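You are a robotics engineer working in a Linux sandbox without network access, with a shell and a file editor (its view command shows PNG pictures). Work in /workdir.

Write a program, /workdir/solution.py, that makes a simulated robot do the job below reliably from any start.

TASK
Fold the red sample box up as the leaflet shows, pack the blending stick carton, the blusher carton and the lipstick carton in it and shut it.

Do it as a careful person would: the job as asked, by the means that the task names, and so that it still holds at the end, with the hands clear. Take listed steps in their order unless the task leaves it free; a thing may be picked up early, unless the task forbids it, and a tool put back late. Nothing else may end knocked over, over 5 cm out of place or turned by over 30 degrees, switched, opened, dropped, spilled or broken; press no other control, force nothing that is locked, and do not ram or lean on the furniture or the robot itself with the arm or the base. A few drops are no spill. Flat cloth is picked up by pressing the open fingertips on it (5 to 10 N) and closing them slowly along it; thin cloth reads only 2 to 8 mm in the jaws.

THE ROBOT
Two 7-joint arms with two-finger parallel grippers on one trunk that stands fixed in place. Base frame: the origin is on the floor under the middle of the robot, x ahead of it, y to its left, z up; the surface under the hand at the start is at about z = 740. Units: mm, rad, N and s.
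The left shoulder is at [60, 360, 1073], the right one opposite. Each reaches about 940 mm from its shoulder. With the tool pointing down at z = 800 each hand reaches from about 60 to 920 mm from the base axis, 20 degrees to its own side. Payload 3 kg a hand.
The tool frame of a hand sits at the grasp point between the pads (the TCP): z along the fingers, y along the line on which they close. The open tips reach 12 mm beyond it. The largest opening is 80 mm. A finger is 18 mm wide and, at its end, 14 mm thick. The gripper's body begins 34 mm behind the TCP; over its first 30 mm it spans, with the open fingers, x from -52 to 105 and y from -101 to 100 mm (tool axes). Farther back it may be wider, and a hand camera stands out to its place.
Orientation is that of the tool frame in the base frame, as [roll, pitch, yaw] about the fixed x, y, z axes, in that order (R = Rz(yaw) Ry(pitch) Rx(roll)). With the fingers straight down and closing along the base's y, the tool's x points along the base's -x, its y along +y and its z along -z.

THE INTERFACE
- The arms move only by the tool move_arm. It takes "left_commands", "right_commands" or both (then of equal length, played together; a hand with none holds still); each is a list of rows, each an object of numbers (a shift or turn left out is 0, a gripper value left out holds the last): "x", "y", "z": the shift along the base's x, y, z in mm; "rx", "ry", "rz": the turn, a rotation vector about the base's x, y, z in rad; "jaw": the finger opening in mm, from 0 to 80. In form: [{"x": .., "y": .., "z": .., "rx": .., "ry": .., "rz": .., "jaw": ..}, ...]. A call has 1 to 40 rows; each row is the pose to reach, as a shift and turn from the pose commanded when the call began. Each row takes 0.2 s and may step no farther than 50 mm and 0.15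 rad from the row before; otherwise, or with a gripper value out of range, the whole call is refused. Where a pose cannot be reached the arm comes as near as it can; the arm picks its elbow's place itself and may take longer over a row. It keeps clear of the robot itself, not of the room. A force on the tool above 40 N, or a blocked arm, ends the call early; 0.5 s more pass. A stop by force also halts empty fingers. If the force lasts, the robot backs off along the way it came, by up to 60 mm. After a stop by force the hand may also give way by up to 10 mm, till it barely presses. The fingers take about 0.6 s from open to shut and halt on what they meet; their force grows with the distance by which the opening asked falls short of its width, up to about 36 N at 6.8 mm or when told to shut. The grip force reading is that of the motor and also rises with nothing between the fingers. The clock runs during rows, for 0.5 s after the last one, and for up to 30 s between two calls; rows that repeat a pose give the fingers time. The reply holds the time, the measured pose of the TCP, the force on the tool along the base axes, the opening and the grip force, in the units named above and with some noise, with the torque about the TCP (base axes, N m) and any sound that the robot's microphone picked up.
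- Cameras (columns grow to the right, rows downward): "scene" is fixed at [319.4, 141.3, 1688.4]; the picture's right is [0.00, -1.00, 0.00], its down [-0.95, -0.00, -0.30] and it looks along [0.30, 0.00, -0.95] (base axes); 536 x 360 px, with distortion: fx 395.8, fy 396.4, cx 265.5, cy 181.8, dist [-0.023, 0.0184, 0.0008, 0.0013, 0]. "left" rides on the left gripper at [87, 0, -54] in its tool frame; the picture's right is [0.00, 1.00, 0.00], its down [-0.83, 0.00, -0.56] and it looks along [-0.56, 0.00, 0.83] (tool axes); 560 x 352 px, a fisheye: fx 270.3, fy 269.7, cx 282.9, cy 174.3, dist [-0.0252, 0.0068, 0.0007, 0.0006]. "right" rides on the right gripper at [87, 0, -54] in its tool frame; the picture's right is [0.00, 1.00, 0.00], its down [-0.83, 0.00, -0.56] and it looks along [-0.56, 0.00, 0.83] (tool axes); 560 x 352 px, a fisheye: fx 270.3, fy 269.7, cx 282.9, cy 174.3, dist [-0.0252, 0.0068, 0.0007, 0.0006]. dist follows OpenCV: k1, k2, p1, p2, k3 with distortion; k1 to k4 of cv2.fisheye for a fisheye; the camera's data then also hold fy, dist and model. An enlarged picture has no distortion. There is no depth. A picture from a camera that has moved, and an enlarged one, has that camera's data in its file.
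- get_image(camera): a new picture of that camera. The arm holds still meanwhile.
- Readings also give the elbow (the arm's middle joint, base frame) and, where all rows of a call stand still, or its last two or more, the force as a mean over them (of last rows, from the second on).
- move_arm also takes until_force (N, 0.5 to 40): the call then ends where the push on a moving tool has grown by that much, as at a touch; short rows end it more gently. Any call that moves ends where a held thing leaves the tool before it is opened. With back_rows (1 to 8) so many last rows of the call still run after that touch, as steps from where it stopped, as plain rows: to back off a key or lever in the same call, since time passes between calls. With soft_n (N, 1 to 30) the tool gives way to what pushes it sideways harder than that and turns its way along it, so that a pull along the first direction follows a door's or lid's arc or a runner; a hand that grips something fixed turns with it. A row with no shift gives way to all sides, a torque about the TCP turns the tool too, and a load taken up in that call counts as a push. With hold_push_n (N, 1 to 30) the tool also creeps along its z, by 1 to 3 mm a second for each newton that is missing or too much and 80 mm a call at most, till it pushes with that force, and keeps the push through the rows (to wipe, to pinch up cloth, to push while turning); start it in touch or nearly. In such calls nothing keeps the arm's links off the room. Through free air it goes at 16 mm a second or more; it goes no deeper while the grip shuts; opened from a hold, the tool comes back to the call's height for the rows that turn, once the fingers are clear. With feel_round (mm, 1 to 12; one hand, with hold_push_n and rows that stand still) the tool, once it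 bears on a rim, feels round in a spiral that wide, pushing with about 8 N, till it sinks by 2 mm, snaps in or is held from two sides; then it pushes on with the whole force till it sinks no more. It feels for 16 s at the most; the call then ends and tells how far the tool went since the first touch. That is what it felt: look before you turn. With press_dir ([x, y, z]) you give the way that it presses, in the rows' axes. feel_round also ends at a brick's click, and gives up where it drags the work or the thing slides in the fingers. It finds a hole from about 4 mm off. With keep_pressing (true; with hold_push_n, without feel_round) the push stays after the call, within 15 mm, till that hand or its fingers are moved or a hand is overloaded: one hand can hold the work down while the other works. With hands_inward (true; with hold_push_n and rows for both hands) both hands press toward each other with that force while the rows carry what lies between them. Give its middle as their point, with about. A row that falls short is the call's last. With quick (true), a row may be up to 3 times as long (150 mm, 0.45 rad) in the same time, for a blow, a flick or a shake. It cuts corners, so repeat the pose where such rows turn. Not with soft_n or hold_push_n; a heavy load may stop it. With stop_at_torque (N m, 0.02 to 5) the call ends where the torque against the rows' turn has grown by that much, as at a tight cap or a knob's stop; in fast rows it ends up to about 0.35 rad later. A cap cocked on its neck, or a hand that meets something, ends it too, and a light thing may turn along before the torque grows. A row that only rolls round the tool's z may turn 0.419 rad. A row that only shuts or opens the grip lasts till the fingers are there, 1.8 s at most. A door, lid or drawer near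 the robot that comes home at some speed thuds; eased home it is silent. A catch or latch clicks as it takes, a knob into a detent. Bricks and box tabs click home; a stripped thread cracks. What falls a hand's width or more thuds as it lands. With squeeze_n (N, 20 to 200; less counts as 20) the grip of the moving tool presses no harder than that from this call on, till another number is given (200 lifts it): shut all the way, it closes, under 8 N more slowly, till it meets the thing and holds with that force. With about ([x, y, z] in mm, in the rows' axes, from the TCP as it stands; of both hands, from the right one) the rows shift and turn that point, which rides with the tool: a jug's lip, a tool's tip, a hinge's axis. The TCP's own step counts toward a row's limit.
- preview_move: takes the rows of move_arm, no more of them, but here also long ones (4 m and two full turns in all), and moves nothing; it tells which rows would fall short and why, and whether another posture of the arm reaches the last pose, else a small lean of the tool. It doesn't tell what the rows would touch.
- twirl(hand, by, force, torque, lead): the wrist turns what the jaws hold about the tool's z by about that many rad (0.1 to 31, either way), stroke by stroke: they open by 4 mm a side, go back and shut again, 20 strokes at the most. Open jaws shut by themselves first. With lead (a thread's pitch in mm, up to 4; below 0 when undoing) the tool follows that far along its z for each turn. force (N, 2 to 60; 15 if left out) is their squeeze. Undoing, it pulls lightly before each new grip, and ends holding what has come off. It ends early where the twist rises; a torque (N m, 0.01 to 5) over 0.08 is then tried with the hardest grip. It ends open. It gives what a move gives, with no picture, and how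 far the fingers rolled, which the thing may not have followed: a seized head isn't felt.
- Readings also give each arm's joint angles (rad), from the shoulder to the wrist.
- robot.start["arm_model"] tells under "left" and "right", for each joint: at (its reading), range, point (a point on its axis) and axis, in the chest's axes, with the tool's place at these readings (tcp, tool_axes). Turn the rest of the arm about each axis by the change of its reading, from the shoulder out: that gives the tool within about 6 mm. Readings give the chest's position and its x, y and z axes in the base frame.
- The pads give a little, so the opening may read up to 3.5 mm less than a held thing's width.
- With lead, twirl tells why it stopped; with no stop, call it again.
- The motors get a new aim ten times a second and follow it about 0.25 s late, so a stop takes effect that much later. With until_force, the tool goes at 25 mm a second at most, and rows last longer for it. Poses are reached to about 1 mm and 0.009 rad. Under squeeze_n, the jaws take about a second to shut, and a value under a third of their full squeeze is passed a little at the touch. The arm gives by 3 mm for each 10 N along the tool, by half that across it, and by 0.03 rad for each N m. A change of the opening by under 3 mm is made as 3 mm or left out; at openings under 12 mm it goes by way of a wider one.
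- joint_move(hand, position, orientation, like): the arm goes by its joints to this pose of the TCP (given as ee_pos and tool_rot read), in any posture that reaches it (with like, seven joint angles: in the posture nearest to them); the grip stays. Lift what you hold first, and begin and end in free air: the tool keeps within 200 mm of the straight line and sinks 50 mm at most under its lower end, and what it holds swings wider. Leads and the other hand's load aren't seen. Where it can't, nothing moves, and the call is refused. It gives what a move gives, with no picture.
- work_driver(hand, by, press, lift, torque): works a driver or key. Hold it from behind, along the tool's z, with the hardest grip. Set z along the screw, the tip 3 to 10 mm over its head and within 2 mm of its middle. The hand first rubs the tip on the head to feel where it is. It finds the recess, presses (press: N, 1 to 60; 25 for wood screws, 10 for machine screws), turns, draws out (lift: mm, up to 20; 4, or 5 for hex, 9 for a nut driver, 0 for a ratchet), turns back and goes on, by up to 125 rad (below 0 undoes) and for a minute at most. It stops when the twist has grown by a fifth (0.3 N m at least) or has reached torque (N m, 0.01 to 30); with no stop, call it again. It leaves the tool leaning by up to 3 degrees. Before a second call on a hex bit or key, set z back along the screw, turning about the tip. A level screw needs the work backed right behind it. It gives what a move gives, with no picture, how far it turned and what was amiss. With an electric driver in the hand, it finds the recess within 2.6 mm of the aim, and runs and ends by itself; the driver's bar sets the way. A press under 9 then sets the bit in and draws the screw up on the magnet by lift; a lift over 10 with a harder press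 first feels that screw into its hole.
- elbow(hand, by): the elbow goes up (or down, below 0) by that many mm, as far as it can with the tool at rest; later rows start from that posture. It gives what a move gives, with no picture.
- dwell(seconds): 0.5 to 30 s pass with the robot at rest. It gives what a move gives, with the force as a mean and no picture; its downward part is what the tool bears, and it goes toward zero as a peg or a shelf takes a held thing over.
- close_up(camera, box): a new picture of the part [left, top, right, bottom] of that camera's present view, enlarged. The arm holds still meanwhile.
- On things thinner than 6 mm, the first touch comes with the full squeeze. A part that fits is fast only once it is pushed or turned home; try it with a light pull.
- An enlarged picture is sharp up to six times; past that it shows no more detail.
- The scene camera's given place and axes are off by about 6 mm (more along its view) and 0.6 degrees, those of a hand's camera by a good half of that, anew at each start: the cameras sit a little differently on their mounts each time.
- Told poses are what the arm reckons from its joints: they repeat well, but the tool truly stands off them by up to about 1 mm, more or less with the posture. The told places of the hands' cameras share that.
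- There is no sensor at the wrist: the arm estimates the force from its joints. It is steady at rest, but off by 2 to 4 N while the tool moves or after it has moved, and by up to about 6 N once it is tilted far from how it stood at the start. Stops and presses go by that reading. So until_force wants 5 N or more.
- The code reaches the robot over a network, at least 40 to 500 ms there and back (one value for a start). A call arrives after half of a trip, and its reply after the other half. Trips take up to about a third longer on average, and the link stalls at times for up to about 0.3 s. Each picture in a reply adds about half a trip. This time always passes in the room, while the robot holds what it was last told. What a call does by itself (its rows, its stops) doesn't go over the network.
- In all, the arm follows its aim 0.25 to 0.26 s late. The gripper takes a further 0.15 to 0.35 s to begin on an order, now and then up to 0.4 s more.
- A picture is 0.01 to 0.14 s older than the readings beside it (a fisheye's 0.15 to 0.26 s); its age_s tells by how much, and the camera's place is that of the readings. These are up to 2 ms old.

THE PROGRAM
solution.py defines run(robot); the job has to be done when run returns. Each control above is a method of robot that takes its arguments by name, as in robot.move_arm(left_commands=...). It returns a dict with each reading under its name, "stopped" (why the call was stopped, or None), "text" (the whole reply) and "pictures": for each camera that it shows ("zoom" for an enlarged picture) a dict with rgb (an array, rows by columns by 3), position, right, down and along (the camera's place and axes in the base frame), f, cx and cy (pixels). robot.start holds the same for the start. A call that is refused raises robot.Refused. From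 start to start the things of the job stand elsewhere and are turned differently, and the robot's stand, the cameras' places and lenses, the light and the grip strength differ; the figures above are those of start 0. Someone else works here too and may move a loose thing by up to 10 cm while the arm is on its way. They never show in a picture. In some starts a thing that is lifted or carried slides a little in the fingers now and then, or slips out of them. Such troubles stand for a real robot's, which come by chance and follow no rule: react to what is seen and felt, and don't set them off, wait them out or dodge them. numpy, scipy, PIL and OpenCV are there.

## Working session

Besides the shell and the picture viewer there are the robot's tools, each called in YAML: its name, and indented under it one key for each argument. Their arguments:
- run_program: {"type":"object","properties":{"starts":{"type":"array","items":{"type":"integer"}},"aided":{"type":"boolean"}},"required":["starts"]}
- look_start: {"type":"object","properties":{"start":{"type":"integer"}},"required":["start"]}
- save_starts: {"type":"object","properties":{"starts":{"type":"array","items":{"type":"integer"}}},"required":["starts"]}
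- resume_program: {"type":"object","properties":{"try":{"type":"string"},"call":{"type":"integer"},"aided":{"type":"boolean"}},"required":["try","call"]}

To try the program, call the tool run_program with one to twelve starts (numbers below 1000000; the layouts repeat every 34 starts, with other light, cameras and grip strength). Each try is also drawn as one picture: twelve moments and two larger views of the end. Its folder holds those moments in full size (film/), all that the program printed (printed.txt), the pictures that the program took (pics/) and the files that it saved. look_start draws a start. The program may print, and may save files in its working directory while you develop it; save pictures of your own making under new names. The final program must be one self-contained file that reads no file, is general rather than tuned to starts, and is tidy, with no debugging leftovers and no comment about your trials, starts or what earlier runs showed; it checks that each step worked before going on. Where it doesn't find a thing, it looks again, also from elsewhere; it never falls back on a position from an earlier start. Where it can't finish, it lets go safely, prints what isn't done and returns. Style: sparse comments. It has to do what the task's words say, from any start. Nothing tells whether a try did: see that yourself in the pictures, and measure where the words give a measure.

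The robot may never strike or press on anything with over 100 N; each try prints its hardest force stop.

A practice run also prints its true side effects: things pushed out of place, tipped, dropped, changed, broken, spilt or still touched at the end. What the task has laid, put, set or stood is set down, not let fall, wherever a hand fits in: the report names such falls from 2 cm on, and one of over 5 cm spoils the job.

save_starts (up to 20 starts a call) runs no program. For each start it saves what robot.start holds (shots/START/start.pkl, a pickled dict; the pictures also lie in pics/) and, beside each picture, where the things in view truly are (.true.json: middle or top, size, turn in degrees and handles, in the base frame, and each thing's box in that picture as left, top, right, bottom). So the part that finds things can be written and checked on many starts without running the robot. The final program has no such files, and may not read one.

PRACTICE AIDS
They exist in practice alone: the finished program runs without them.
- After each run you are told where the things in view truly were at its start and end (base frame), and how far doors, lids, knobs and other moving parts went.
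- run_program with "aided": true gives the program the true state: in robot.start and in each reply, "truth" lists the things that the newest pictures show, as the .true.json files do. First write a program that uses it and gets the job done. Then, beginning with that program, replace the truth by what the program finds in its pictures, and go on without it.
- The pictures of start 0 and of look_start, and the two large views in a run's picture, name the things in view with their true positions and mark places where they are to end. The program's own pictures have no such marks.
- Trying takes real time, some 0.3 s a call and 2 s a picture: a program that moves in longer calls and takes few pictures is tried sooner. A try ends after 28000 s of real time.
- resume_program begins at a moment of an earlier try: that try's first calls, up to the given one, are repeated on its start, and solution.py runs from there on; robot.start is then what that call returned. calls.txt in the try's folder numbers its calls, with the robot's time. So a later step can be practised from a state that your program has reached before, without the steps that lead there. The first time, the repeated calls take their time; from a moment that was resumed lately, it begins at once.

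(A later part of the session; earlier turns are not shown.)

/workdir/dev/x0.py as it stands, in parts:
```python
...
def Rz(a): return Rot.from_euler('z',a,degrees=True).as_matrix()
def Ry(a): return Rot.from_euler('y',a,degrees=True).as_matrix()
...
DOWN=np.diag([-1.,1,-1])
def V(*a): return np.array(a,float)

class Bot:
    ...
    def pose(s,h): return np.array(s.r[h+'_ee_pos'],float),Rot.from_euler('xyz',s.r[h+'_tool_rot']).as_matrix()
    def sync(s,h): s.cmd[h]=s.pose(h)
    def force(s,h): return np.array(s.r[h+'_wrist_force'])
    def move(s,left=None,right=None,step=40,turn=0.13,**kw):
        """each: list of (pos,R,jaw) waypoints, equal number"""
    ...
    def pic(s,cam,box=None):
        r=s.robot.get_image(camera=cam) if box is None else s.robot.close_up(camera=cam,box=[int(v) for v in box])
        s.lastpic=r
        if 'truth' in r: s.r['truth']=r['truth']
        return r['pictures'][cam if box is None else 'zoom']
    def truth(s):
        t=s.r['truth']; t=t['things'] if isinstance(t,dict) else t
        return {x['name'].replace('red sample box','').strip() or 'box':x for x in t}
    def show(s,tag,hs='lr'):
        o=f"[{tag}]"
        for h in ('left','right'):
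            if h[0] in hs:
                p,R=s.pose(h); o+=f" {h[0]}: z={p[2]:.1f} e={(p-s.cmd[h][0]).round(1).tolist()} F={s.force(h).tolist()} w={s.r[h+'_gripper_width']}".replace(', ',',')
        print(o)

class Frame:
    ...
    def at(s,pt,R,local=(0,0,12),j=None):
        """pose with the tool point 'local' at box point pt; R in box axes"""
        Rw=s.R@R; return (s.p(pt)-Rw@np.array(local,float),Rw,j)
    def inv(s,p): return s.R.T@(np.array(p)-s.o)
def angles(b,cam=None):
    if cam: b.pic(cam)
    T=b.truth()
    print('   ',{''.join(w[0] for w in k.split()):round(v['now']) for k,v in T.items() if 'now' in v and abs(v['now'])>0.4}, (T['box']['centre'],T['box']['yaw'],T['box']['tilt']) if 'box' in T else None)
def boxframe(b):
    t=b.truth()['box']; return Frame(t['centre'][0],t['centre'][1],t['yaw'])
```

run_program:
  starts: [30]
  aided: true

```text
start 30: the program ran to its end; ended at 40 s after 28 calls; force stops 0; side effects: sample box is still touched; picture: runs/006_start30/film.png
truly, at the start (base frame, mm): red sample box middle [597.0, -58.0, 741.0], turned -93.0 degrees; blending stick carton middle [604.0, 255.0, 750.0], turned -19.0 degrees; red sample box inside top [599.0, -58.0, 743.0], turned -93.0 degrees; blusher carton middle [673.0, -306.0, 749.0], turned -168.0 degrees; lipstick carton middle [579.0, -345.0, 751.0], turned 42.0 degrees; red sample box left front ear middle [523.0, 59.0, 741.0], turned to -0.0 degrees (shut 90.0, open 0.0); red sample box left side middle [603.0, 55.0, 741.0], turned to 0.0 degrees (shut 90.0, open 0.0); gold applicator head middle [607.0, 344.0, 762.0], turned -78.0 degrees; red sample box right front ear middle [511.0, -167.0, 741.0], turned to -0.0 degrees (shut 90.0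, open 0.0); red sample box left back ear middle [680.0, 51.0, 741.0], turned to 0.0 degrees (shut 90.0, open 0.0); red sample box right side middle [592.0, -171.0, 741.0], turned to 0.0 degrees (shut 90.0, open 0.0); gold applicator head middle [688.0, 347.0, 762.0], turned -96.0 degrees; gold applicator head middle [605.0, 408.0, 762.0], turned -91.0 degrees; red sample box front wall middle [519.0, -54.0, 741.0], turned to -0.0 degrees (shut 90.0, open 0.0); red sample box wall top middle [494.0, -53.0, 741.0], turned to -0.0 degrees (shut 90.0, open 0.0); red sample box left lid wing middle [756.0, 36.0, 741.0], turned to 0.0 degrees (shut 90.0, open 0.0)
truly, at the end (base frame, mm): red sample box middle [599.0, -57.0, 741.0], turned -93.0 degrees; blending stick carton middle [604.0, 255.0, 750.0], turned -19.0 degrees; red sample box inside top [600.0, -58.0, 743.0], turned -93.0 degrees; blusher carton middle [673.0, -306.0, 749.0], turned -168.0 degrees; lipstick carton middle [579.0, -345.0, 751.0], turned 42.0 degrees; red sample box right side middle [593.0, -170.0, 742.0], turned to 1.2 degrees (shut 90.0, open 0.0); red sample box left side middle [604.0, 56.0, 742.0], turned to 0.1 degrees (shut 90.0, open 0.0); red sample box left back ear middle [681.0, 52.0, 742.0], turned to 0.1 degrees (shut 90.0, open 0.0); red sample box right back ear middle [671.0, -174.0, 742.0], turned to 0.0 degrees (shut 90.0, open 0.0); red sample box right front ear middle [513.0, -167.0, 742.0], turned to -0.0 degrees (shut 90.0, open 0.0); red sample box left front ear middle [524.0, 59.0, 742.0], turned to 0.0 degrees (shut 90.0, open 0.0); red sample box back wall middle [677.0, -61.0, 741.0], turned to 0.0 degrees (shut 90.0, open 0.0); red sample box front wall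 middle [520.0, -54.0, 742.0], turned to 0.0 degrees (shut 90.0, open 0.0); red sample box wall top middle [496.0, -53.0, 742.0], turned to -0.0 degrees (shut 90.0, open 0.0); red sample box inner wall middle [471.0, -52.0, 742.0], turned to -0.0 degrees (shut 90.0, open 0.0); red sample box left lid wing middle [757.0, 38.0, 742.0], turned to 0.0 degrees (shut 90.0, open 0.0)
truly, parts that move: red sample box left front ear turns from 90 (shut) to 0 (open) degrees: -0 at the start, -0 to -0 on the way, 0 at the end; red sample box left side turns from 90 (shut) to 0 (open) degrees: 0 at the start, 0 to 0.1 on the way, 0.1 at the end; red sample box right front ear turns from 90 (shut) to 0 (open) degrees: -0 at the start, -0 to -0 on the way, -0 at the end; red sample box left back ear turns from 90 (shut) to 0 (open) degrees: 0 at the start, 0 to 0.1 on the way, 0.1 at the end; red sample box right side turns from 90 (shut) to 0 (open) degrees: 0 at the start, 0 to 1.4 on the way, 1.2 at the end; red sample box front wall turns from 90 (shut) to 0 (open) degrees: -0 at the start, -0 to -0 on the way, 0 at the end; red sample box wall top turns from 90 (shut) to 0 (open) degrees: -0 at the start, -0 to -0 on the way, -0 at the end; red sample box left lid wing turns from 90 (shut) to 0 (open) degrees: 0 at the start, 0 to 0 on the way, 0 at the end
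[hover] l: z=811.1 e=[0.2,-0.0,-0.2] F=[2.8,-0.3,1.5] w=0.0 r: z=815.7 e=[-0.1,-0.7,-0.4] F=[1.1,0.3,-0.2] w=80.0
[hover] l: z=761.8 e=[-0.3,-0.0,0.5] F=[1.1,-0.6,1.1] w=0.0 r: z=766.1 e=[0.0,0.9,-0.0] F=[1.3,1.5,0.1] w=80.0
[z4] l: z=757.8 e=[-0.1,0.5,0.0] F=[1.1,-0.8,0.4] w=0.0 r: z=760.6 e=[0.4,-0.7,0.5] F=[0.6,1.4,0.3] w=80.0
[z3] l: z=757.5 e=[0.7,-0.1,0.7] F=[-0.1,-0.8,3.8] w=0.0 r: z=759.7 e=[0.2,-0.9,0.6] F=[0.2,0.8,0.9] w=80.0
[z2] l: z=757.4 e=[0.6,-0.1,1.6] F=[0.8,-1.6,5.9] w=0.0 r: z=758.5 e=[0.2,-0.9,0.4] F=[0.1,0.0,0.3] w=80.0
[z1] l: z=757.4 e=[0.7,-0.1,2.6] F=[-1.9,0.1,8.6] w=0.0 r: z=757.7 e=[0.0,-0.8,0.6] F=[0.2,0.1,1.8] w=80.0
[z0] l: z=757.3 e=[0.6,-0.1,3.5] F=[-0.3,-1.1,9.6] w=0.0 r: z=757.6 e=[0.0,-0.8,1.5] F=[0.3,0.2,3.1] w=80.0
[x137] r: z=757.7 e=[-0.1,-0.4,0.6] F=[1.2,1.1,1.7] w=80.0
[x135] r: z=757.8 e=[-0.1,-0.7,0.7] F=[0.9,0.9,0.7] w=80.0
[x134] r: z=757.9 e=[0.2,-1.3,0.8] F=[0.5,-0.5,1.1] w=80.0
[x133] r: z=757.7 e=[0.3,-1.8,0.6] F=[-0.1,-3.1,1.7] w=80.0
[a5] r: z=761.4 e=[0.4,-0.5,0.5] F=[1.3,0.1,-0.4] w=80.0
[a10] r: z=765.0 e=[0.3,-0.6,0.4] F=[0.8,-0.6,0.6] w=80.0
    {'rs': 1} ([598.0, -58.0, 741.0], -93.0, 0)
[a20] r: z=772.2 e=[-0.2,-0.2,0.4] F=[1.0,0.2,-0.7] w=80.0
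[a30] r: z=779.1 e=[-0.4,-0.4,0.5] F=[1.7,0.9,-0.6] w=80.0
    {'rs': 1} ([598.0, -58.0, 741.0], -93.0, 0)
[x95] r: z=778.3 e=[0.1,-0.2,0.2] F=[1.5,0.4,0.1] w=80.0
    {'rs': 1} ([598.0, -58.0, 741.0], -93.0, 0)
[back] r: z=779.3 e=[-0.2,0.1,1.2] F=[0.6,2.5,0.3] w=80.0
    {'rs': 1} ([598.0, -58.0, 741.0], -93.0, 0)
    {'rs': 1} ([598.0, -58.0, 741.0], -93.0, 0)
[x85] r: z=778.3 e=[0.7,-3.3,0.2] F=[0.3,-6.9,-0.1] w=80.0
    {'rs': 1} ([599.0, -56.0, 741.0], -93.0, 0)
[back] r: z=778.7 e=[0.1,-0.0,0.6] F=[1.8,2.4,0.1] w=80.0
    {'rs': 1} ([599.0, -57.0, 741.0], -93.0, 0)
[x75] r: z=778.3 e=[1.4,-7.1,0.2] F=[-1.2,-15.4,-0.3] w=80.0
    {'rs': 1} ([600.0, -53.0, 741.0], -93.0, 0)
[back] r: z=778.5 e=[0.4,-0.2,0.4] F=[2.3,1.0,1.3] w=80.0
    {'rs': 1} ([599.0, -57.0, 741.0], -93.0, 0)
```

```bash
cd /workdir && cat >> dev/x0.py <<'EOF'
def ang(b,n): return b.truth().get(n,{}).get('now')
EOF
cat dev/x0.py > solution.py; cat >> solution.py <<'EOF'
def run(robot):
    b=Bot(robot); F=boxframe(b)
    RL=Ry(-25)@DOWN
    R0=Rz(90)@DOWN
    b.move(left=[F.at((-75,0,60),RL,j=0)],right=[F.at((140,0,60),R0,(0,-40,12),80)])
    b.move(left=[F.at((-75,0,10),RL)],right=[F.at((140,0,10),R0,(0,-40,12))])
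    b.sync('left'); b.sync('right')
    b.move(left=[F.at((-75,0,1),RL)]); b.show('hold','l')
    b.pic('right')
    for name,R,o,j,push in [('pad2.5',Ry(2.5)@R0,(0,-40,12),80,3),('pad2.5',Ry(2.5)@R0,(0,-40,12),80,6),('side0',Rz(180)@DOWN,(-9,0,12),0,3),('side0',Rz(180)@DOWN,(-9,0,12),0,6),('back0',R0,(0,14,12),0,5),('back8',Ry(8)@R0,(0,14,12),0,5)]:
        b.move(right=[(b.cmd['right'][0]+V(0,0,40),None,None)])
        F=boxframe(b)
        b.move(right=[F.at((142,0,40),R,o,j),F.at((142,0,6),R,o,j)]); b.sync('right')
        b.move(right=[F.at((142,0,-0.5),R,o,j)]); b.show(name+' down','r'); F0=b.force('right')
        zt=F.inv(b.pose('right')[0]+b.pose('right')[1]@V(*o))[2]
        b.move(right=[F.at((134.7-push,0,zt-0.3),R,o,j)],step=2); out=[]; dF=(b.force('right')-F0).round(1)
        for a in (2,4,8,15):
            r=43.2-push
            b.move(right=[F.at((91.5+r*np.cos(np.radians(a)),0,zt+43*np.sin(np.radians(a))),R,o,j)],step=1); out.append((ang(b,'right side'),(b.force('right')-F0).round(1).tolist()[1:]))
        b.move(right=[F.at((145,0,12),R,o,j)])
        print(name,push,'zt',round(zt,1),dF,out,'rest',ang(b,'right side'))
        b.move(right=[F.at((145,0,30),R,o,j),F.at((125,0,30),R0,j=0),F.at((125,0,1.5),R0,j=0)],step=15)
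        print('flat',ang(b,'right side'))
EOF
```

```text
(no output)
```

run_program:
  starts: [30]
  aided: true

```text
start 30: the program ran to its end; ended at 88 s after 64 calls; force stops 2, the hardest at 40 N; side effects: sample box right side is still touched; picture: runs/007_start30/film.png
truly, at the start (base frame, mm): red sample box middle [597.0, -58.0, 741.0], turned -93.0 degrees; blending stick carton middle [604.0, 255.0, 750.0], turned -19.0 degrees; red sample box inside top [599.0, -58.0, 743.0], turned -93.0 degrees; blusher carton middle [673.0, -306.0, 749.0], turned -168.0 degrees; lipstick carton middle [579.0, -345.0, 751.0], turned 42.0 degrees; red sample box left front ear middle [523.0, 59.0, 741.0], turned to -0.0 degrees (shut 90.0, open 0.0); red sample box left side middle [603.0, 55.0, 741.0], turned to 0.0 degrees (shut 90.0, open 0.0); gold applicator head middle [607.0, 344.0, 762.0], turned -78.0 degrees; red sample box right front ear middle [511.0, -167.0, 741.0], turned to -0.0 degrees (shut 90.0, open 0.0); red sample box left back ear middle [680.0, 51.0, 741.0], turned to 0.0 degrees (shut 90.0, open 0.0); red sample box right side middle [592.0, -171.0, 741.0], turned to 0.0 degrees (shut 90.0, open 0.0); gold applicator head middle [688.0, 347.0, 762.0], turned -96.0 degrees; gold applicator head middle [605.0, 408.0, 762.0], turned -91.0 degrees; red sample box front wall middle [519.0, -54.0, 741.0], turned to -0.0 degrees (shut 90.0, open 0.0); red sample box wall top middle [494.0, -53.0, 741.0], turned to -0.0 degrees (shut 90.0, open 0.0); red sample box left lid wing middle [756.0, 36.0, 741.0], turned to 0.0 degrees (shut 90.0, open 0.0)
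truly, at the end (base frame, mm): red sample box middle [607.0, -38.0, 741.0], turned -95.0 degrees; blending stick carton middle [604.0, 255.0, 750.0], turned -19.0 degrees; red sample box inside top [609.0, -39.0, 743.0], turned -95.0 degrees; blusher carton middle [673.0, -306.0, 749.0], turned -168.0 degrees; lipstick carton middle [579.0, -345.0, 751.0], turned 42.0 degrees; red sample box right side middle [597.0, -151.0, 741.0], turned to -0.0 degrees (shut 90.0, open 0.0); red sample box left side middle [618.0, 74.0, 742.0], turned to 1.2 degrees (shut 90.0, open 0.0); red sample box right back ear middle [674.0, -158.0, 742.0], turned to 0.6 degrees (shut 90.0, open 0.0); red sample box right front ear middle [517.0, -144.0, 742.0], turned to 0.8 degrees (shut 90.0, open 0.0); red sample box left front ear middle [538.0, 81.0, 742.0], turned to 0.0 degrees (shut 90.0, open 0.0); red sample box front wall middle [529.0, -31.0, 742.0], turned to 0.0 degrees (shut 90.0, open 0.0); red sample box left back ear middle [695.0, 67.0, 742.0], turned to 0.1 degrees (shut 90.0, open 0.0); red sample box back wall middle [685.0, -46.0, 742.0], turned to 0.0 degrees (shut 90.0, open 0.0); red sample box wall top middle [505.0, -29.0, 742.0], turned to -0.0 degrees (shut 90.0, open 0.0); red sample box inner wall middle [480.0, -27.0, 742.0], turned to -0.0 degrees (shut 90.0, open 0.0); red sample box right lid wing middle [751.0, -154.0, 742.0], turned to 0.0 degrees (shut 90.0, open 0.0)
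truly, parts that move: red sample box left front ear turns from 90 (shut) to 0 (open) degrees: -0 at the start, -0 to -0 on the way, 0 at the end; red sample box left side turns from 90 (shut) to 0 (open) degrees: 0 at the start, 0 to 2.1 on the way, 1.2 at the end; red sample box right front ear turns from 90 (shut) to 0 (open) degrees: -0 at the start, -0.1 to 0.8 on the way, 0.8 at the end; red sample box left back ear turns from 90 (shut) to 0 (open) degrees: 0 at the start, 0 to 0.1 on the way, 0.1 at the end; red sample box right side turns from 90 (shut) to 0 (open) degrees: 0 at the start, 0 to 3.2 on the way, -0 at the end; red sample box front wall turns from 90 (shut) to 0 (open) degrees: -0 at the start, -0 to 0.1 on the way, 0 at the end; red sample box wall top turns from 90 (shut) to 0 (open) degrees: -0 at the start, -0 to -0 on the way, -0 at the end; red sample box left lid wing turns from 90 (shut) to 0 (open) degrees: 0 at the start, 0 to 0.3 on the way, 0.3 at the end
[hold] l: z=757.7 e=[0.3,-0.2,5.8] F=[-1.6,-1.0,12.6] w=0.0
[pad2.5 down] r: z=754.3 e=[0.5,0.5,1.1] F=[1.1,1.1,2.5] w=79.8
pad2.5 3 zt 0.6 [-1.3 -4.9 -2.2] [(0.7, [-5.2, -3.5]), (2.1, [-6.1, -3.8]), (2.3, [-6.8, -4.0]), (3.2, [-6.2, -3.3])] rest 0.9
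STOP stopped in row 6 (right hand): the force on the tool passed its limit at 40 N (the readings are from after the stop); the commanded pose is now the measured one
flat -0.0
[pad2.5 down] r: z=754.2 e=[0.2,0.8,1.0] F=[1.0,2.8,1.5] w=79.8
pad2.5 6 zt 0.4 [-0.5 -3.5 -0.7] [(-0.0, [-3.1, -2.1]), (0.0, [-2.9, -1.7]), (0.0, [-2.3, -1.5]), (0.0, [-1.7, -2.2])] rest 0.0
flat -0.0
[side0 down] r: z=751.9 e=[-0.3,-0.5,0.4] F=[1.1,0.8,2.6] w=0.0
side0 3 zt -0.1 [-0.6 -4.4  0.2] [(0.0, [0.8, -3.8]), (0.0, [1.1, -2.8]), (0.1, [0.4, -3.0]), (0.1, [0.7, -2.6])] rest 0.1
flat -0.0
[side0 down] r: z=751.8 e=[-0.4,0.3,0.3] F=[0.9,0.3,3.8] w=0.0
STOP stopped in row 4 (right hand): the force on the tool passed its limit at 40 N (the readings are from after the stop); the commanded pose is now the measured one
side0 6 zt -0.2 [ 1.1  1.4 -4.8] [(-0.0, [1.1, -3.4]), (-0.0, [1.4, -5.0]), (-0.0, [1.8, -4.2]), (-0.0, [0.9, -4.5])] rest -0.0
flat -0.0
[back0 down] r: z=751.8 e=[0.2,0.3,0.3] F=[2.8,1.5,1.0] w=0.1
back0 5 zt -0.2 [-1.7 -3.4  1.6] [(-0.0, [-0.4, -1.7]), (-0.0, [-0.4, -1.4]), (-0.0, [-0.8, 0.0]), (-0.0, [0.4, -2.9])] rest -0.0
flat -0.0
[back8 down] r: z=753.7 e=[-0.1,-0.1,4.3] F=[-2.1,0.5,12.1] w=0.0
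back8 5 zt 3.7 [ 2.6 -3.1 -9. ] [(-0.0, [1.0, -12.1]), (-0.0, [1.2, -13.1]), (-0.0, [0.6, -12.9]), (-0.0, [0.4, -11.7])] rest -0.0
flat -0.0
```

```bash
cd /workdir && cat dev/x0.py > solution.py; cat >> solution.py <<'EOF'
def run(robot):
    b=Bot(robot); F=boxframe(b)
    R0=Rz(90)@DOWN
    def P(x,z,t,g): return F.at((x,0,z),Ry(t)@R0,(0,g/2,12),g)
    def rep(tag):
        t=b.truth()['box']; print(tag,'ang',ang(b,'right side'),'box',F.inv(t['centre']).round(0).tolist(),t['tilt'],'F',b.force('right').tolist(),'w',b.r['right_gripper_width'],b.r['right_grasp_force'])
    b.move(left=[(V(450,400,1000),None,None)],right=[P(82,60,2.5,57)])
    b.move(right=[P(82,8,2.5,57)]); b.sync('right'); b.pic('right')
    b.move(right=[P(82,-1,2.5,57)],step=3); rep('down')
    for g in (54,51,48):
        b.move(right=[P(83,-1,2.5,g)]*3); rep(f'g{g}')
    for t in (0,-3,-6,-10,-15):
        b.move(right=[P(83,-1-14*np.sin(np.radians(t)),t,48)]*2,turn=0.03); rep(f't{t}')
    for g in (42,36,30,24,18,12):
        b.move(right=[P(83,-1-14*np.sin(np.radians(t)),t,g)]*3); rep(f'g{g}')
    b.move(right=[P(83,-1-14*np.sin(np.radians(t)),t,50)]*3); rep('open')
    b.r=robot.dwell(seconds=5); rep('wait')
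    b.r=robot.dwell(seconds=25); rep('wait')
    for g in (42,30,20,12,6):
        b.move(right=[P(83,-1-14*np.sin(np.radians(t)),t,g)]*3); rep(f'g{g}')
    b.move(right=[P(83,-1-14*np.sin(np.radians(t)),t,50)]*3); rep('open')
    angles(b,'right')
EOF
```

```text
(no output)
```

run_program:
  starts: [30]
  aided: true

```text
start 30: the program ran to its end; ended at 61 s after 28 calls; force stops 0; side effects: sample box is still touched; picture: runs/008_start30/film.png
truly, at the start (base frame, mm): red sample box middle [597.0, -58.0, 741.0], turned -93.0 degrees; blending stick carton middle [604.0, 255.0, 750.0], turned -19.0 degrees; red sample box inside top [599.0, -58.0, 743.0], turned -93.0 degrees; blusher carton middle [673.0, -306.0, 749.0], turned -168.0 degrees; lipstick carton middle [579.0, -345.0, 751.0], turned 42.0 degrees; red sample box left front ear middle [523.0, 59.0, 741.0], turned to -0.0 degrees (shut 90.0, open 0.0); red sample box left side middle [603.0, 55.0, 741.0], turned to 0.0 degrees (shut 90.0, open 0.0); gold applicator head middle [607.0, 344.0, 762.0], turned -78.0 degrees; red sample box right front ear middle [511.0, -167.0, 741.0], turned to -0.0 degrees (shut 90.0, open 0.0); red sample box left back ear middle [680.0, 51.0, 741.0], turned to 0.0 degrees (shut 90.0, open 0.0); red sample box right side middle [592.0, -171.0, 741.0], turned to 0.0 degrees (shut 90.0, open 0.0); gold applicator head middle [688.0, 347.0, 762.0], turned -96.0 degrees; gold applicator head middle [605.0, 408.0, 762.0], turned -91.0 degrees; red sample box front wall middle [519.0, -54.0, 741.0], turned to -0.0 degrees (shut 90.0, open 0.0); red sample box wall top middle [494.0, -53.0, 741.0], turned to -0.0 degrees (shut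 90.0, open 0.0); red sample box left lid wing middle [756.0, 36.0, 741.0], turned to 0.0 degrees (shut 90.0, open 0.0)
truly, at the end (base frame, mm): red sample box middle [601.0, -42.0, 741.0], turned -93.0 degrees; blending stick carton middle [604.0, 255.0, 750.0], turned -19.0 degrees; red sample box inside top [603.0, -42.0, 743.0], turned -93.0 degrees; blusher carton middle [673.0, -306.0, 749.0], turned -168.0 degrees; lipstick carton middle [579.0, -345.0, 751.0], turned 42.0 degrees; red sample box right side middle [595.0, -155.0, 742.0], turned to 0.2 degrees (shut 90.0, open 0.0); red sample box right front ear middle [515.0, -150.0, 742.0], turned to 0.1 degrees (shut 90.0, open 0.0); red sample box right back ear middle [672.0, -159.0, 742.0], turned to 0.3 degrees (shut 90.0, open 0.0); red sample box front wall middle [523.0, -37.0, 742.0], turned to 0.1 degrees (shut 90.0, open 0.0); red sample box back wall middle [680.0, -47.0, 741.0], turned to 0.0 degrees (shut 90.0, open 0.0); red sample box right lid wing middle [749.0, -153.0, 742.0], turned to 0.0 degrees (shut 90.0, open 0.0); red sample box wall top middle [498.0, -36.0, 742.0], turned to -0.0 degrees (shut 90.0, open 0.0); red sample box inner wall middle [474.0, -34.0, 742.0], turned to -0.0 degrees (shut 90.0, open 0.0); red sample box lid middle [752.0, -51.0, 742.0], turned to 0.0 degrees (shut 90.0, open 0.0); red sample box left side middle [608.0, 71.0, 742.0], turned to 0.1 degrees (shut 90.0, open 0.0); red sample box left front ear middle [528.0, 76.0, 742.0], turned to -0.0 degrees (shut 90.0, open 0.0)
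truly, parts that move: red sample box left front ear turns from 90 (shut) to 0 (open) degrees: -0 at the start, -0 to -0 on the way, -0 at the end; red sample box left side turns from 90 (shut) to 0 (open) degrees: 0 at the start, 0 to 0.1 on the way, 0.1 at the end; red sample box right front ear turns from 90 (shut) to 0 (open) degrees: -0 at the start, -0 to 0.1 on the way, 0.1 at the end; red sample box left back ear turns from 90 (shut) to 0 (open) degrees: 0 at the start, 0 to 0.1 on the way, 0.1 at the end; red sample box right side turns from 90 (shut) to 0 (open) degrees: 0 at the start, 0 to 5.9 on the way, 0.2 at the end; red sample box front wall turns from 90 (shut) to 0 (open) degrees: -0 at the start, -0 to 0.1 on the way, 0.1 at the end; red sample box wall top turns from 90 (shut) to 0 (open) degrees: -0 at the start, -0 to -0 on the way, -0 at the end; red sample box left lid wing turns from 90 (shut) to 0 (open) degrees: 0 at the start, 0 to 0 on the way, 0 at the end
down ang 0.0 box [0.0, 0.0, 1.0] 0 F [-1.8, -1.2, 10.4] w 57.2 0.3
g54 ang 0.0 box [1.0, 0.0, 1.0] 0 F [-0.7, 0.2, 7.7] w 54.2 0.0
g51 ang -0.0 box [1.0, 1.0, 1.0] 0 F [-0.1, -0.4, 6.5] w 52.5 2.5
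g48 ang -0.0 box [-2.0, 1.0, 1.0] 0 F [0.5, -1.3, 6.7] w 49.1 3.7
t0 ang 2.2 box [-3.0, 1.0, 1.0] 0 F [1.9, -0.1, 6.5] w 49.1 3.4
t-3 ang 5.9 box [-3.0, 1.0, 1.0] 0 F [0.4, 0.0, 6.0] w 48.9 2.6
t-6 ang 0.2 box [-3.0, 1.0, 1.0] 0 F [0.7, 0.4, 6.6] w 47.6 0.2
t-10 ang 0.2 box [-3.0, 1.0, 1.0] 0 F [2.1, -0.1, 5.8] w 47.5 0.0
t-15 ang 0.2 box [-3.0, 1.0, 1.0] 0 F [0.9, 0.1, 5.7] w 47.3 0.0
g42 ang 0.2 box [-3.0, 1.0, 1.0] 0 F [0.8, -1.6, 5.8] w 41.6 0.0
g36 ang 0.2 box [-3.0, 1.0, 1.0] 0 F [1.6, 0.4, 5.8] w 35.4 0.1
g30 ang 0.2 box [-3.0, 1.0, 1.0] 0 F [0.9, -1.0, 5.8] w 29.8 0.1
g24 ang 0.2 box [-3.0, 1.0, 1.0] 0 F [2.4, -0.1, 4.6] w 23.1 0.0
g18 ang 0.2 box [-3.0, 1.0, 1.0] 0 F [1.4, 0.7, 5.2] w 17.7 0.0
g12 ang 0.2 box [-3.0, 1.0, 1.0] 0 F [1.4, -1.4, 7.0] w 10.9 0.1
open ang 0.2 box [-6.0, 2.0, 1.0] 0 F [2.9, -0.8, 8.1] w 49.0 0.0
wait ang 0.2 box [-6.0, 2.0, 1.0] 0 F [2.8, -0.6, 8.0] w 49.0 0.1
wait ang 0.2 box [-6.0, 2.0, 1.0] 0 F [2.5, -0.1, 8.0] w 49.1 0.1
g42 ang 0.2 box [-6.0, 2.0, 1.0] 0 F [0.3, -0.9, 6.6] w 41.1 0.0
g30 ang 0.2 box [-8.0, 3.0, 1.0] 0 F [1.4, 1.3, 6.8] w 29.8 0.1
g20 ang 0.2 box [-8.0, 3.0, 1.0] 0 F [-0.1, 1.4, 8.3] w 19.4 0.0
g12 ang 0.2 box [-7.0, 2.0, 1.0] 0 F [1.8, -0.2, 6.9] w 11.4 0.1
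g6 ang 0.2 box [-7.0, 3.0, 1.0] 0 F [0.3, -1.1, 6.7] w 6.0 0.1
open ang 0.2 box [-16.0, 3.0, 1.0] 0 F [1.3, -0.7, 6.8] w 49.1 0.1
    {} ([601.0, -42.0, 741.0], -93.0, 0)
```

```bash
cd /workdir && cat dev/x0.py > solution.py; cat >> solution.py <<'EOF'
def run(robot):
    b=Bot(robot); F=boxframe(b)
    R0=Rz(90)@DOWN
    def P(x,z,t,g): return F.at((x,0,z-14*min(0,np.sin(np.radians(t)))),Ry(t)@R0,(0,g/2,12),g)
    def rep(tag):
        t=b.truth()['box']; print(tag,'ang',ang(b,'right side'),'box',F.inv(t['centre']).round(0).tolist(),t['tilt'],'F',b.force('right').tolist(),'w',b.r['right_gripper_width'],b.r['right_grasp_force'])
    b.move(left=[(V(450,400,1000),None,None)],right=[P(72,60,2,66)])
    b.move(right=[P(72,8,2,66)]); b.sync('right'); b.pic('right')
    z=-5
    b.move(right=[P(72,z,2,66)],step=3); rep('down')
    for x,t,g in [(74,2,60),(75.5,1,57),(77,-2,54),(78.5,-5,51),(80,-8,48),(81,-10,45),(82,-10,42),(83,-10,36),(84,-10,30),(85,-10,24),(86,-10,18),(87,-10,12),(88,-10,8)]:
        b.move(right=[P(x,z,t,g)]*2); rep(f'{x} {t} {g}')
    b.move(right=[P(x,z,t,50)]*3); rep('open')
    b.r=robot.dwell(seconds=5); rep('wait')
    b.r=robot.dwell(seconds=25); rep('wait')
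    angles(b,'right')
EOF
```

```text
(no output)
```

run_program:
  starts: [30]
  aided: true

```text
start 30: the program ran to its end; ended at 53 s after 21 calls; force stops 1, the hardest at 40 N; side effects: sample box is still touched; picture: runs/009_start30/film.png
truly, at the start (base frame, mm): red sample box middle [597.0, -58.0, 741.0], turned -93.0 degrees; blending stick carton middle [604.0, 255.0, 750.0], turned -19.0 degrees; red sample box inside top [599.0, -58.0, 743.0], turned -93.0 degrees; blusher carton middle [673.0, -306.0, 749.0], turned -168.0 degrees; lipstick carton middle [579.0, -345.0, 751.0], turned 42.0 degrees; red sample box left front ear middle [523.0, 59.0, 741.0], turned to -0.0 degrees (shut 90.0, open 0.0); red sample box left side middle [603.0, 55.0, 741.0], turned to 0.0 degrees (shut 90.0, open 0.0); gold applicator head middle [607.0, 344.0, 762.0], turned -78.0 degrees; red sample box right front ear middle [511.0, -167.0, 741.0], turned to -0.0 degrees (shut 90.0, open 0.0); red sample box left back ear middle [680.0, 51.0, 741.0], turned to 0.0 degrees (shut 90.0, open 0.0); red sample box right side middle [592.0, -171.0, 741.0], turned to 0.0 degrees (shut 90.0, open 0.0); gold applicator head middle [688.0, 347.0, 762.0], turned -96.0 degrees; gold applicator head middle [605.0, 408.0, 762.0], turned -91.0 degrees; red sample box front wall middle [519.0, -54.0, 741.0], turned to -0.0 degrees (shut 90.0, open 0.0); red sample box wall top middle [494.0, -53.0, 741.0], turned to -0.0 degrees (shut 90.0, open 0.0); red sample box left lid wing middle [756.0, 36.0, 741.0], turned to 0.0 degrees (shut 90.0, open 0.0)
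truly, at the end (base frame, mm): red sample box middle [598.0, -54.0, 741.0], turned -92.0 degrees; blending stick carton middle [604.0, 255.0, 750.0], turned -19.0 degrees; red sample box inside top [600.0, -54.0, 743.0], turned -92.0 degrees; blusher carton middle [673.0, -306.0, 749.0], turned -168.0 degrees; lipstick carton middle [579.0, -345.0, 751.0], turned 42.0 degrees; red sample box right side middle [593.0, -167.0, 742.0], turned to 0.2 degrees (shut 90.0, open 0.0); red sample box right back ear middle [671.0, -170.0, 742.0], turned to 0.3 degrees (shut 90.0, open 0.0); red sample box right front ear middle [513.0, -164.0, 742.0], turned to 0.0 degrees (shut 90.0, open 0.0); red sample box front wall middle [520.0, -51.0, 742.0], turned to 0.0 degrees (shut 90.0, open 0.0); red sample box back wall middle [676.0, -57.0, 741.0], turned to 0.1 degrees (shut 90.0, open 0.0); red sample box wall top middle [495.0, -50.0, 742.0], turned to -0.0 degrees (shut 90.0, open 0.0); red sample box right lid wing middle [747.0, -163.0, 742.0], turned to 0.1 degrees (shut 90.0, open 0.0); red sample box inner wall middle [471.0, -49.0, 742.0], turned to -0.0 degrees (shut 90.0, open 0.0); red sample box lid middle [749.0, -60.0, 742.0], turned to -0.1 degrees (shut 90.0, open 0.0); red sample box left side middle [603.0, 59.0, 742.0], turned to 0.3 degrees (shut 90.0, open 0.0); red sample box left back ear middle [680.0, 55.0, 742.0], turned to 0.2 degrees (shut 90.0, open 0.0)
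truly, parts that move: red sample box left front ear turns from 90 (shut) to 0 (open) degrees: -0 at the start, -0 to -0 on the way, -0 at the end; red sample box left side turns from 90 (shut) to 0 (open) degrees: 0 at the start, 0 to 0.3 on the way, 0.3 at the end; red sample box right front ear turns from 90 (shut) to 0 (open) degrees: -0 at the start, -0 to -0 on the way, 0 at the end; red sample box left back ear turns from 90 (shut) to 0 (open) degrees: 0 at the start, 0 to 0.3 on the way, 0.2 at the end; red sample box right side turns from 90 (shut) to 0 (open) degrees: 0 at the start, 0 to 14.4 on the way, 0.2 at the end; red sample box front wall turns from 90 (shut) to 0 (open) degrees: -0 at the start, -0 to 0.2 on the way, 0 at the end; red sample box wall top turns from 90 (shut) to 0 (open) degrees: -0 at the start, -0 to -0 on the way, -0 at the end; red sample box left lid wing turns from 90 (shut) to 0 (open) degrees: 0 at the start, 0 to 0 on the way, 0 at the end
down ang 0.0 box [0.0, 0.0, 1.0] 0 F [-3.3, -1.7, 17.4] w 65.8 0.1
74 2 60 ang 0.0 box [1.0, 1.0, 1.0] 0 F [-3.1, -2.7, 17.5] w 62.1 4.9
75.5 1 57 ang 0.6 box [1.0, 1.0, 1.0] 0 F [-1.9, -5.5, 16.5] w 61.8 10.8
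77 -2 54 ang 4.3 box [-2.0, 1.0, 1.0] 0 F [-0.7, -4.5, 16.2] w 56.0 4.2
78.5 -5 51 ang 8.6 box [-2.0, 2.0, 1.0] 0 F [3.0, -2.5, 13.5] w 55.6 10.0
80 -8 48 ang 11.8 box [-5.0, 2.0, 1.0] 0 F [1.8, -3.3, 13.3] w 50.1 3.3
81 -10 45 ang 14.4 box [-5.0, 2.0, 1.0] 0 F [1.7, -3.4, 12.4] w 49.7 10.3
STOP stopped in row 1 (right hand): the force on the tool passed its limit at 40 N (the readings are from after the stop); the commanded pose is now the measured one
82 -10 42 ang 0.1 box [-9.0, 1.0, 1.0] 0 F [1.3, 0.3, 0.6] w 42.9 0.1
83 -10 36 ang 0.1 box [-9.0, 2.0, 1.0] 0 F [0.6, -1.7, 11.8] w 35.1 0.1
84 -10 30 ang 0.1 box [-8.0, 2.0, 1.0] 0 F [0.6, -0.4, 12.6] w 29.4 0.0
85 -10 24 ang 0.1 box [-8.0, 2.0, 1.0] 0 F [0.8, 0.2, 13.2] w 23.5 0.1
86 -10 18 ang 0.1 box [-6.0, 2.0, 1.0] 0 F [1.1, 1.4, 12.1] w 17.0 0.0
87 -10 12 ang 0.1 box [-5.0, 2.0, 1.0] 0 F [0.8, -0.4, 13.6] w 11.2 0.0
88 -10 8 ang 0.1 box [-5.0, 2.0, 1.0] 0 F [1.8, 0.9, 13.1] w 6.8 0.0
open ang 0.2 box [-3.0, 1.0, 1.0] 0 F [0.6, -2.8, 14.5] w 48.8 0.0
wait ang 0.2 box [-4.0, 1.0, 1.0] 0 F [1.0, -2.2, 14.5] w 48.8 0.1
wait ang 0.2 box [-4.0, 1.0, 1.0] 0 F [0.5, -0.2, 14.2] w 49.3 0.1
    {} ([598.0, -54.0, 741.0], -92.0, 0)
```

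```bash
cd /workdir && cat dev/x0.py > solution.py; cat >> solution.py <<'EOF'
def run(robot):
    b=Bot(robot); F=boxframe(b)
    R0=Rz(90)@DOWN
    def P(x,z,t,g,w): return F.at((x,0,z),Ry(t)@R0,(0,w/2+13,12),g)
    def rep(tag):
        t=b.truth()['box']; print(tag,'ang',ang(b,'right side'),'box',F.inv(t['centre']).round(0).tolist(),t['tilt'],'F',b.force('right').tolist(),'w',b.r['right_gripper_width'],b.r['right_grasp_force'])
    x=134.7-77-13
    b.move(left=[(V(450,400,1000),None,None)],right=[P(x,60,1.8,80,77)])
    b.move(right=[P(x,8,1.8,80,77)]); b.sync('right'); b.pic('right')
    z=-5.5
    b.move(right=[P(x,z,1.8,80,77)],step=2); rep('down')
    b.move(right=[P(x,z,1.8,72,77)]*3); rep('squeeze')
    d=91.5-x; L=43.2; g=72
    for th in (5,10,20,30,40,50,60):
        a=np.radians(th); D=np.hypot(d+L*np.cos(a),L*np.sin(a)); ph=np.degrees(np.arctan2(L*np.sin(a),d+L*np.cos(a)))
        w=D-13
        if g-(w-5.5)>=2: g=min(g-3,w-5.5)
        b.move(right=[P(x,z,1.8-ph,g,w)],turn=0.03); rep(f'th{th} g{g:.0f} w{w:.1f}')
    b.move(right=[P(x,z,1.8-ph,80,w)]*3); rep('open')
    b.move(right=[P(x+10,10,1.8-ph,80,w)]); rep('off')
    b.r=robot.dwell(seconds=5); rep('wait')
    b.r=robot.dwell(seconds=25); rep('wait')
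EOF
```

```text
(no output)
```

run_program:
  starts: [30]
  aided: true

```text
start 30: the program ran to its end; ended at 50 s after 16 calls; force stops 1, the hardest at 40 N; side effects: none; picture: runs/010_start30/film.png
truly, at the start (base frame, mm): red sample box middle [597.0, -58.0, 741.0], turned -93.0 degrees; blending stick carton middle [604.0, 255.0, 750.0], turned -19.0 degrees; red sample box inside top [599.0, -58.0, 743.0], turned -93.0 degrees; blusher carton middle [673.0, -306.0, 749.0], turned -168.0 degrees; lipstick carton middle [579.0, -345.0, 751.0], turned 42.0 degrees; red sample box left front ear middle [523.0, 59.0, 741.0], turned to -0.0 degrees (shut 90.0, open 0.0); red sample box left side middle [603.0, 55.0, 741.0], turned to 0.0 degrees (shut 90.0, open 0.0); gold applicator head middle [607.0, 344.0, 762.0], turned -78.0 degrees; red sample box right front ear middle [511.0, -167.0, 741.0], turned to -0.0 degrees (shut 90.0, open 0.0); red sample box left back ear middle [680.0, 51.0, 741.0], turned to 0.0 degrees (shut 90.0, open 0.0); red sample box right side middle [592.0, -171.0, 741.0], turned to 0.0 degrees (shut 90.0, open 0.0); gold applicator head middle [688.0, 347.0, 762.0], turned -96.0 degrees; gold applicator head middle [605.0, 408.0, 762.0], turned -91.0 degrees; red sample box front wall middle [519.0, -54.0, 741.0], turned to -0.0 degrees (shut 90.0, open 0.0); red sample box wall top middle [494.0, -53.0, 741.0], turned to -0.0 degrees (shut 90.0, open 0.0); red sample box left lid wing middle [756.0, 36.0, 741.0], turned to 0.0 degrees (shut 90.0, open 0.0)
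truly, at the end (base frame, mm): red sample box middle [599.0, -48.0, 742.0], turned -94.0 degrees; blending stick carton middle [604.0, 255.0, 750.0], turned -19.0 degrees; red sample box inside top [600.0, -48.0, 743.0], turned -94.0 degrees; blusher carton middle [673.0, -306.0, 749.0], turned -168.0 degrees; lipstick carton middle [579.0, -345.0, 751.0], turned 42.0 degrees; red sample box right side middle [592.0, -161.0, 742.0], turned to 0.7 degrees (shut 90.0, open 0.0); red sample box right back ear middle [669.0, -165.0, 742.0], turned to 0.4 degrees (shut 90.0, open 0.0); red sample box right front ear middle [512.0, -155.0, 742.0], turned to 0.0 degrees (shut 90.0, open 0.0); red sample box front wall middle [521.0, -43.0, 741.0], turned to 0.0 degrees (shut 90.0, open 0.0); red sample box back wall middle [677.0, -53.0, 742.0], turned to 0.0 degrees (shut 90.0, open 0.0); red sample box wall top middle [496.0, -41.0, 742.0], turned to 0.0 degrees (shut 90.0, open 0.0); red sample box right lid wing middle [746.0, -159.0, 742.0], turned to 0.0 degrees (shut 90.0, open 0.0); red sample box inner wall middle [471.0, -40.0, 742.0], turned to 0.0 degrees (shut 90.0, open 0.0); red sample box lid middle [750.0, -57.0, 742.0], turned to -0.0 degrees (shut 90.0, open 0.0); red sample box left side middle [606.0, 65.0, 742.0], turned to 0.1 degrees (shut 90.0, open 0.0); red sample box left back ear middle [683.0, 60.0, 742.0], turned to 0.4 degrees (shut 90.0, open 0.0)
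truly, parts that move: red sample box left front ear turns from 90 (shut) to 0 (open) degrees: -0 at the start, -0 to -0 on the way, -0 at the end; red sample box left side turns from 90 (shut) to 0 (open) degrees: 0 at the start, 0 to 0.1 on the way, 0.1 at the end; red sample box right front ear turns from 90 (shut) to 0 (open) degrees: -0 at the start, -0 to -0 on the way, 0 at the end; red sample box left back ear turns from 90 (shut) to 0 (open) degrees: 0 at the start, 0 to 0.4 on the way, 0.4 at the end; red sample box right side turns from 90 (shut) to 0 (open) degrees: 0 at the start, 0 to 0.7 on the way, 0.7 at the end; red sample box front wall turns from 90 (shut) to 0 (open) degrees: -0 at the start, -0 to -0 on the way, 0 at the end; red sample box wall top turns from 90 (shut) to 0 (open) degrees: -0 at the start, -0 to -0 on the way, 0 at the end; red sample box left lid wing turns from 90 (shut) to 0 (open) degrees: 0 at the start, 0 to 0 on the way, 0 at the end
down ang 0.0 box [0.0, 0.0, 1.0] 0 F [-8.6, -2.8, 21.6] w 80.0 0.1
STOP stopped in row 1 (right hand): the force on the tool passed its limit at 40 N (the readings are from after the stop); the commanded pose is now the measured one
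squeeze ang 0.6 box [-6.0, 1.0, 2.0] 0 F [2.9, 0.9, 2.0] w 79.0 0.1
th5 g72 w76.9 ang 0.6 box [-5.0, 1.0, 1.0] 0 F [-0.4, 2.1, 19.7] w 72.0 0.1
th10 g72 w76.7 ang 0.7 box [-5.0, 1.0, 1.0] 0 F [-0.7, 1.7, 17.3] w 71.8 0.2
th20 g72 w75.6 ang 0.7 box [-5.0, 1.0, 1.0] 0 F [-0.3, -0.6, 15.5] w 71.2 0.1
th30 g68 w73.9 ang 0.7 box [-5.0, 1.0, 1.0] 0 F [-0.5, 0.9, 14.1] w 67.3 0.0
th40 g65 w71.6 ang 0.7 box [-5.0, 1.0, 1.0] 0 F [1.1, -0.6, 14.8] w 63.6 0.1
th50 g62 w68.6 ang 0.7 box [-5.0, 1.0, 1.0] 0 F [0.4, -1.4, 15.9] w 62.7 0.0
th60 g59 w65.0 ang 0.7 box [-4.0, 1.0, 1.0] 0 F [1.3, 1.0, 15.9] w 57.6 0.0
open ang 0.7 box [-13.0, 3.0, 1.0] 0 F [1.2, -0.3, 6.9] w 78.7 0.1
off ang 0.7 box [-10.0, 1.0, 2.0] 0 F [1.7, 2.3, -0.2] w 80.0 0.1
wait ang 0.7 box [-10.0, 1.0, 2.0] 0 F [1.8, 2.2, -0.1] w 80.0 0.1
wait ang 0.7 box [-10.0, 1.0, 2.0] 0 F [1.8, 2.1, 0.1] w 80.0 0.1
```

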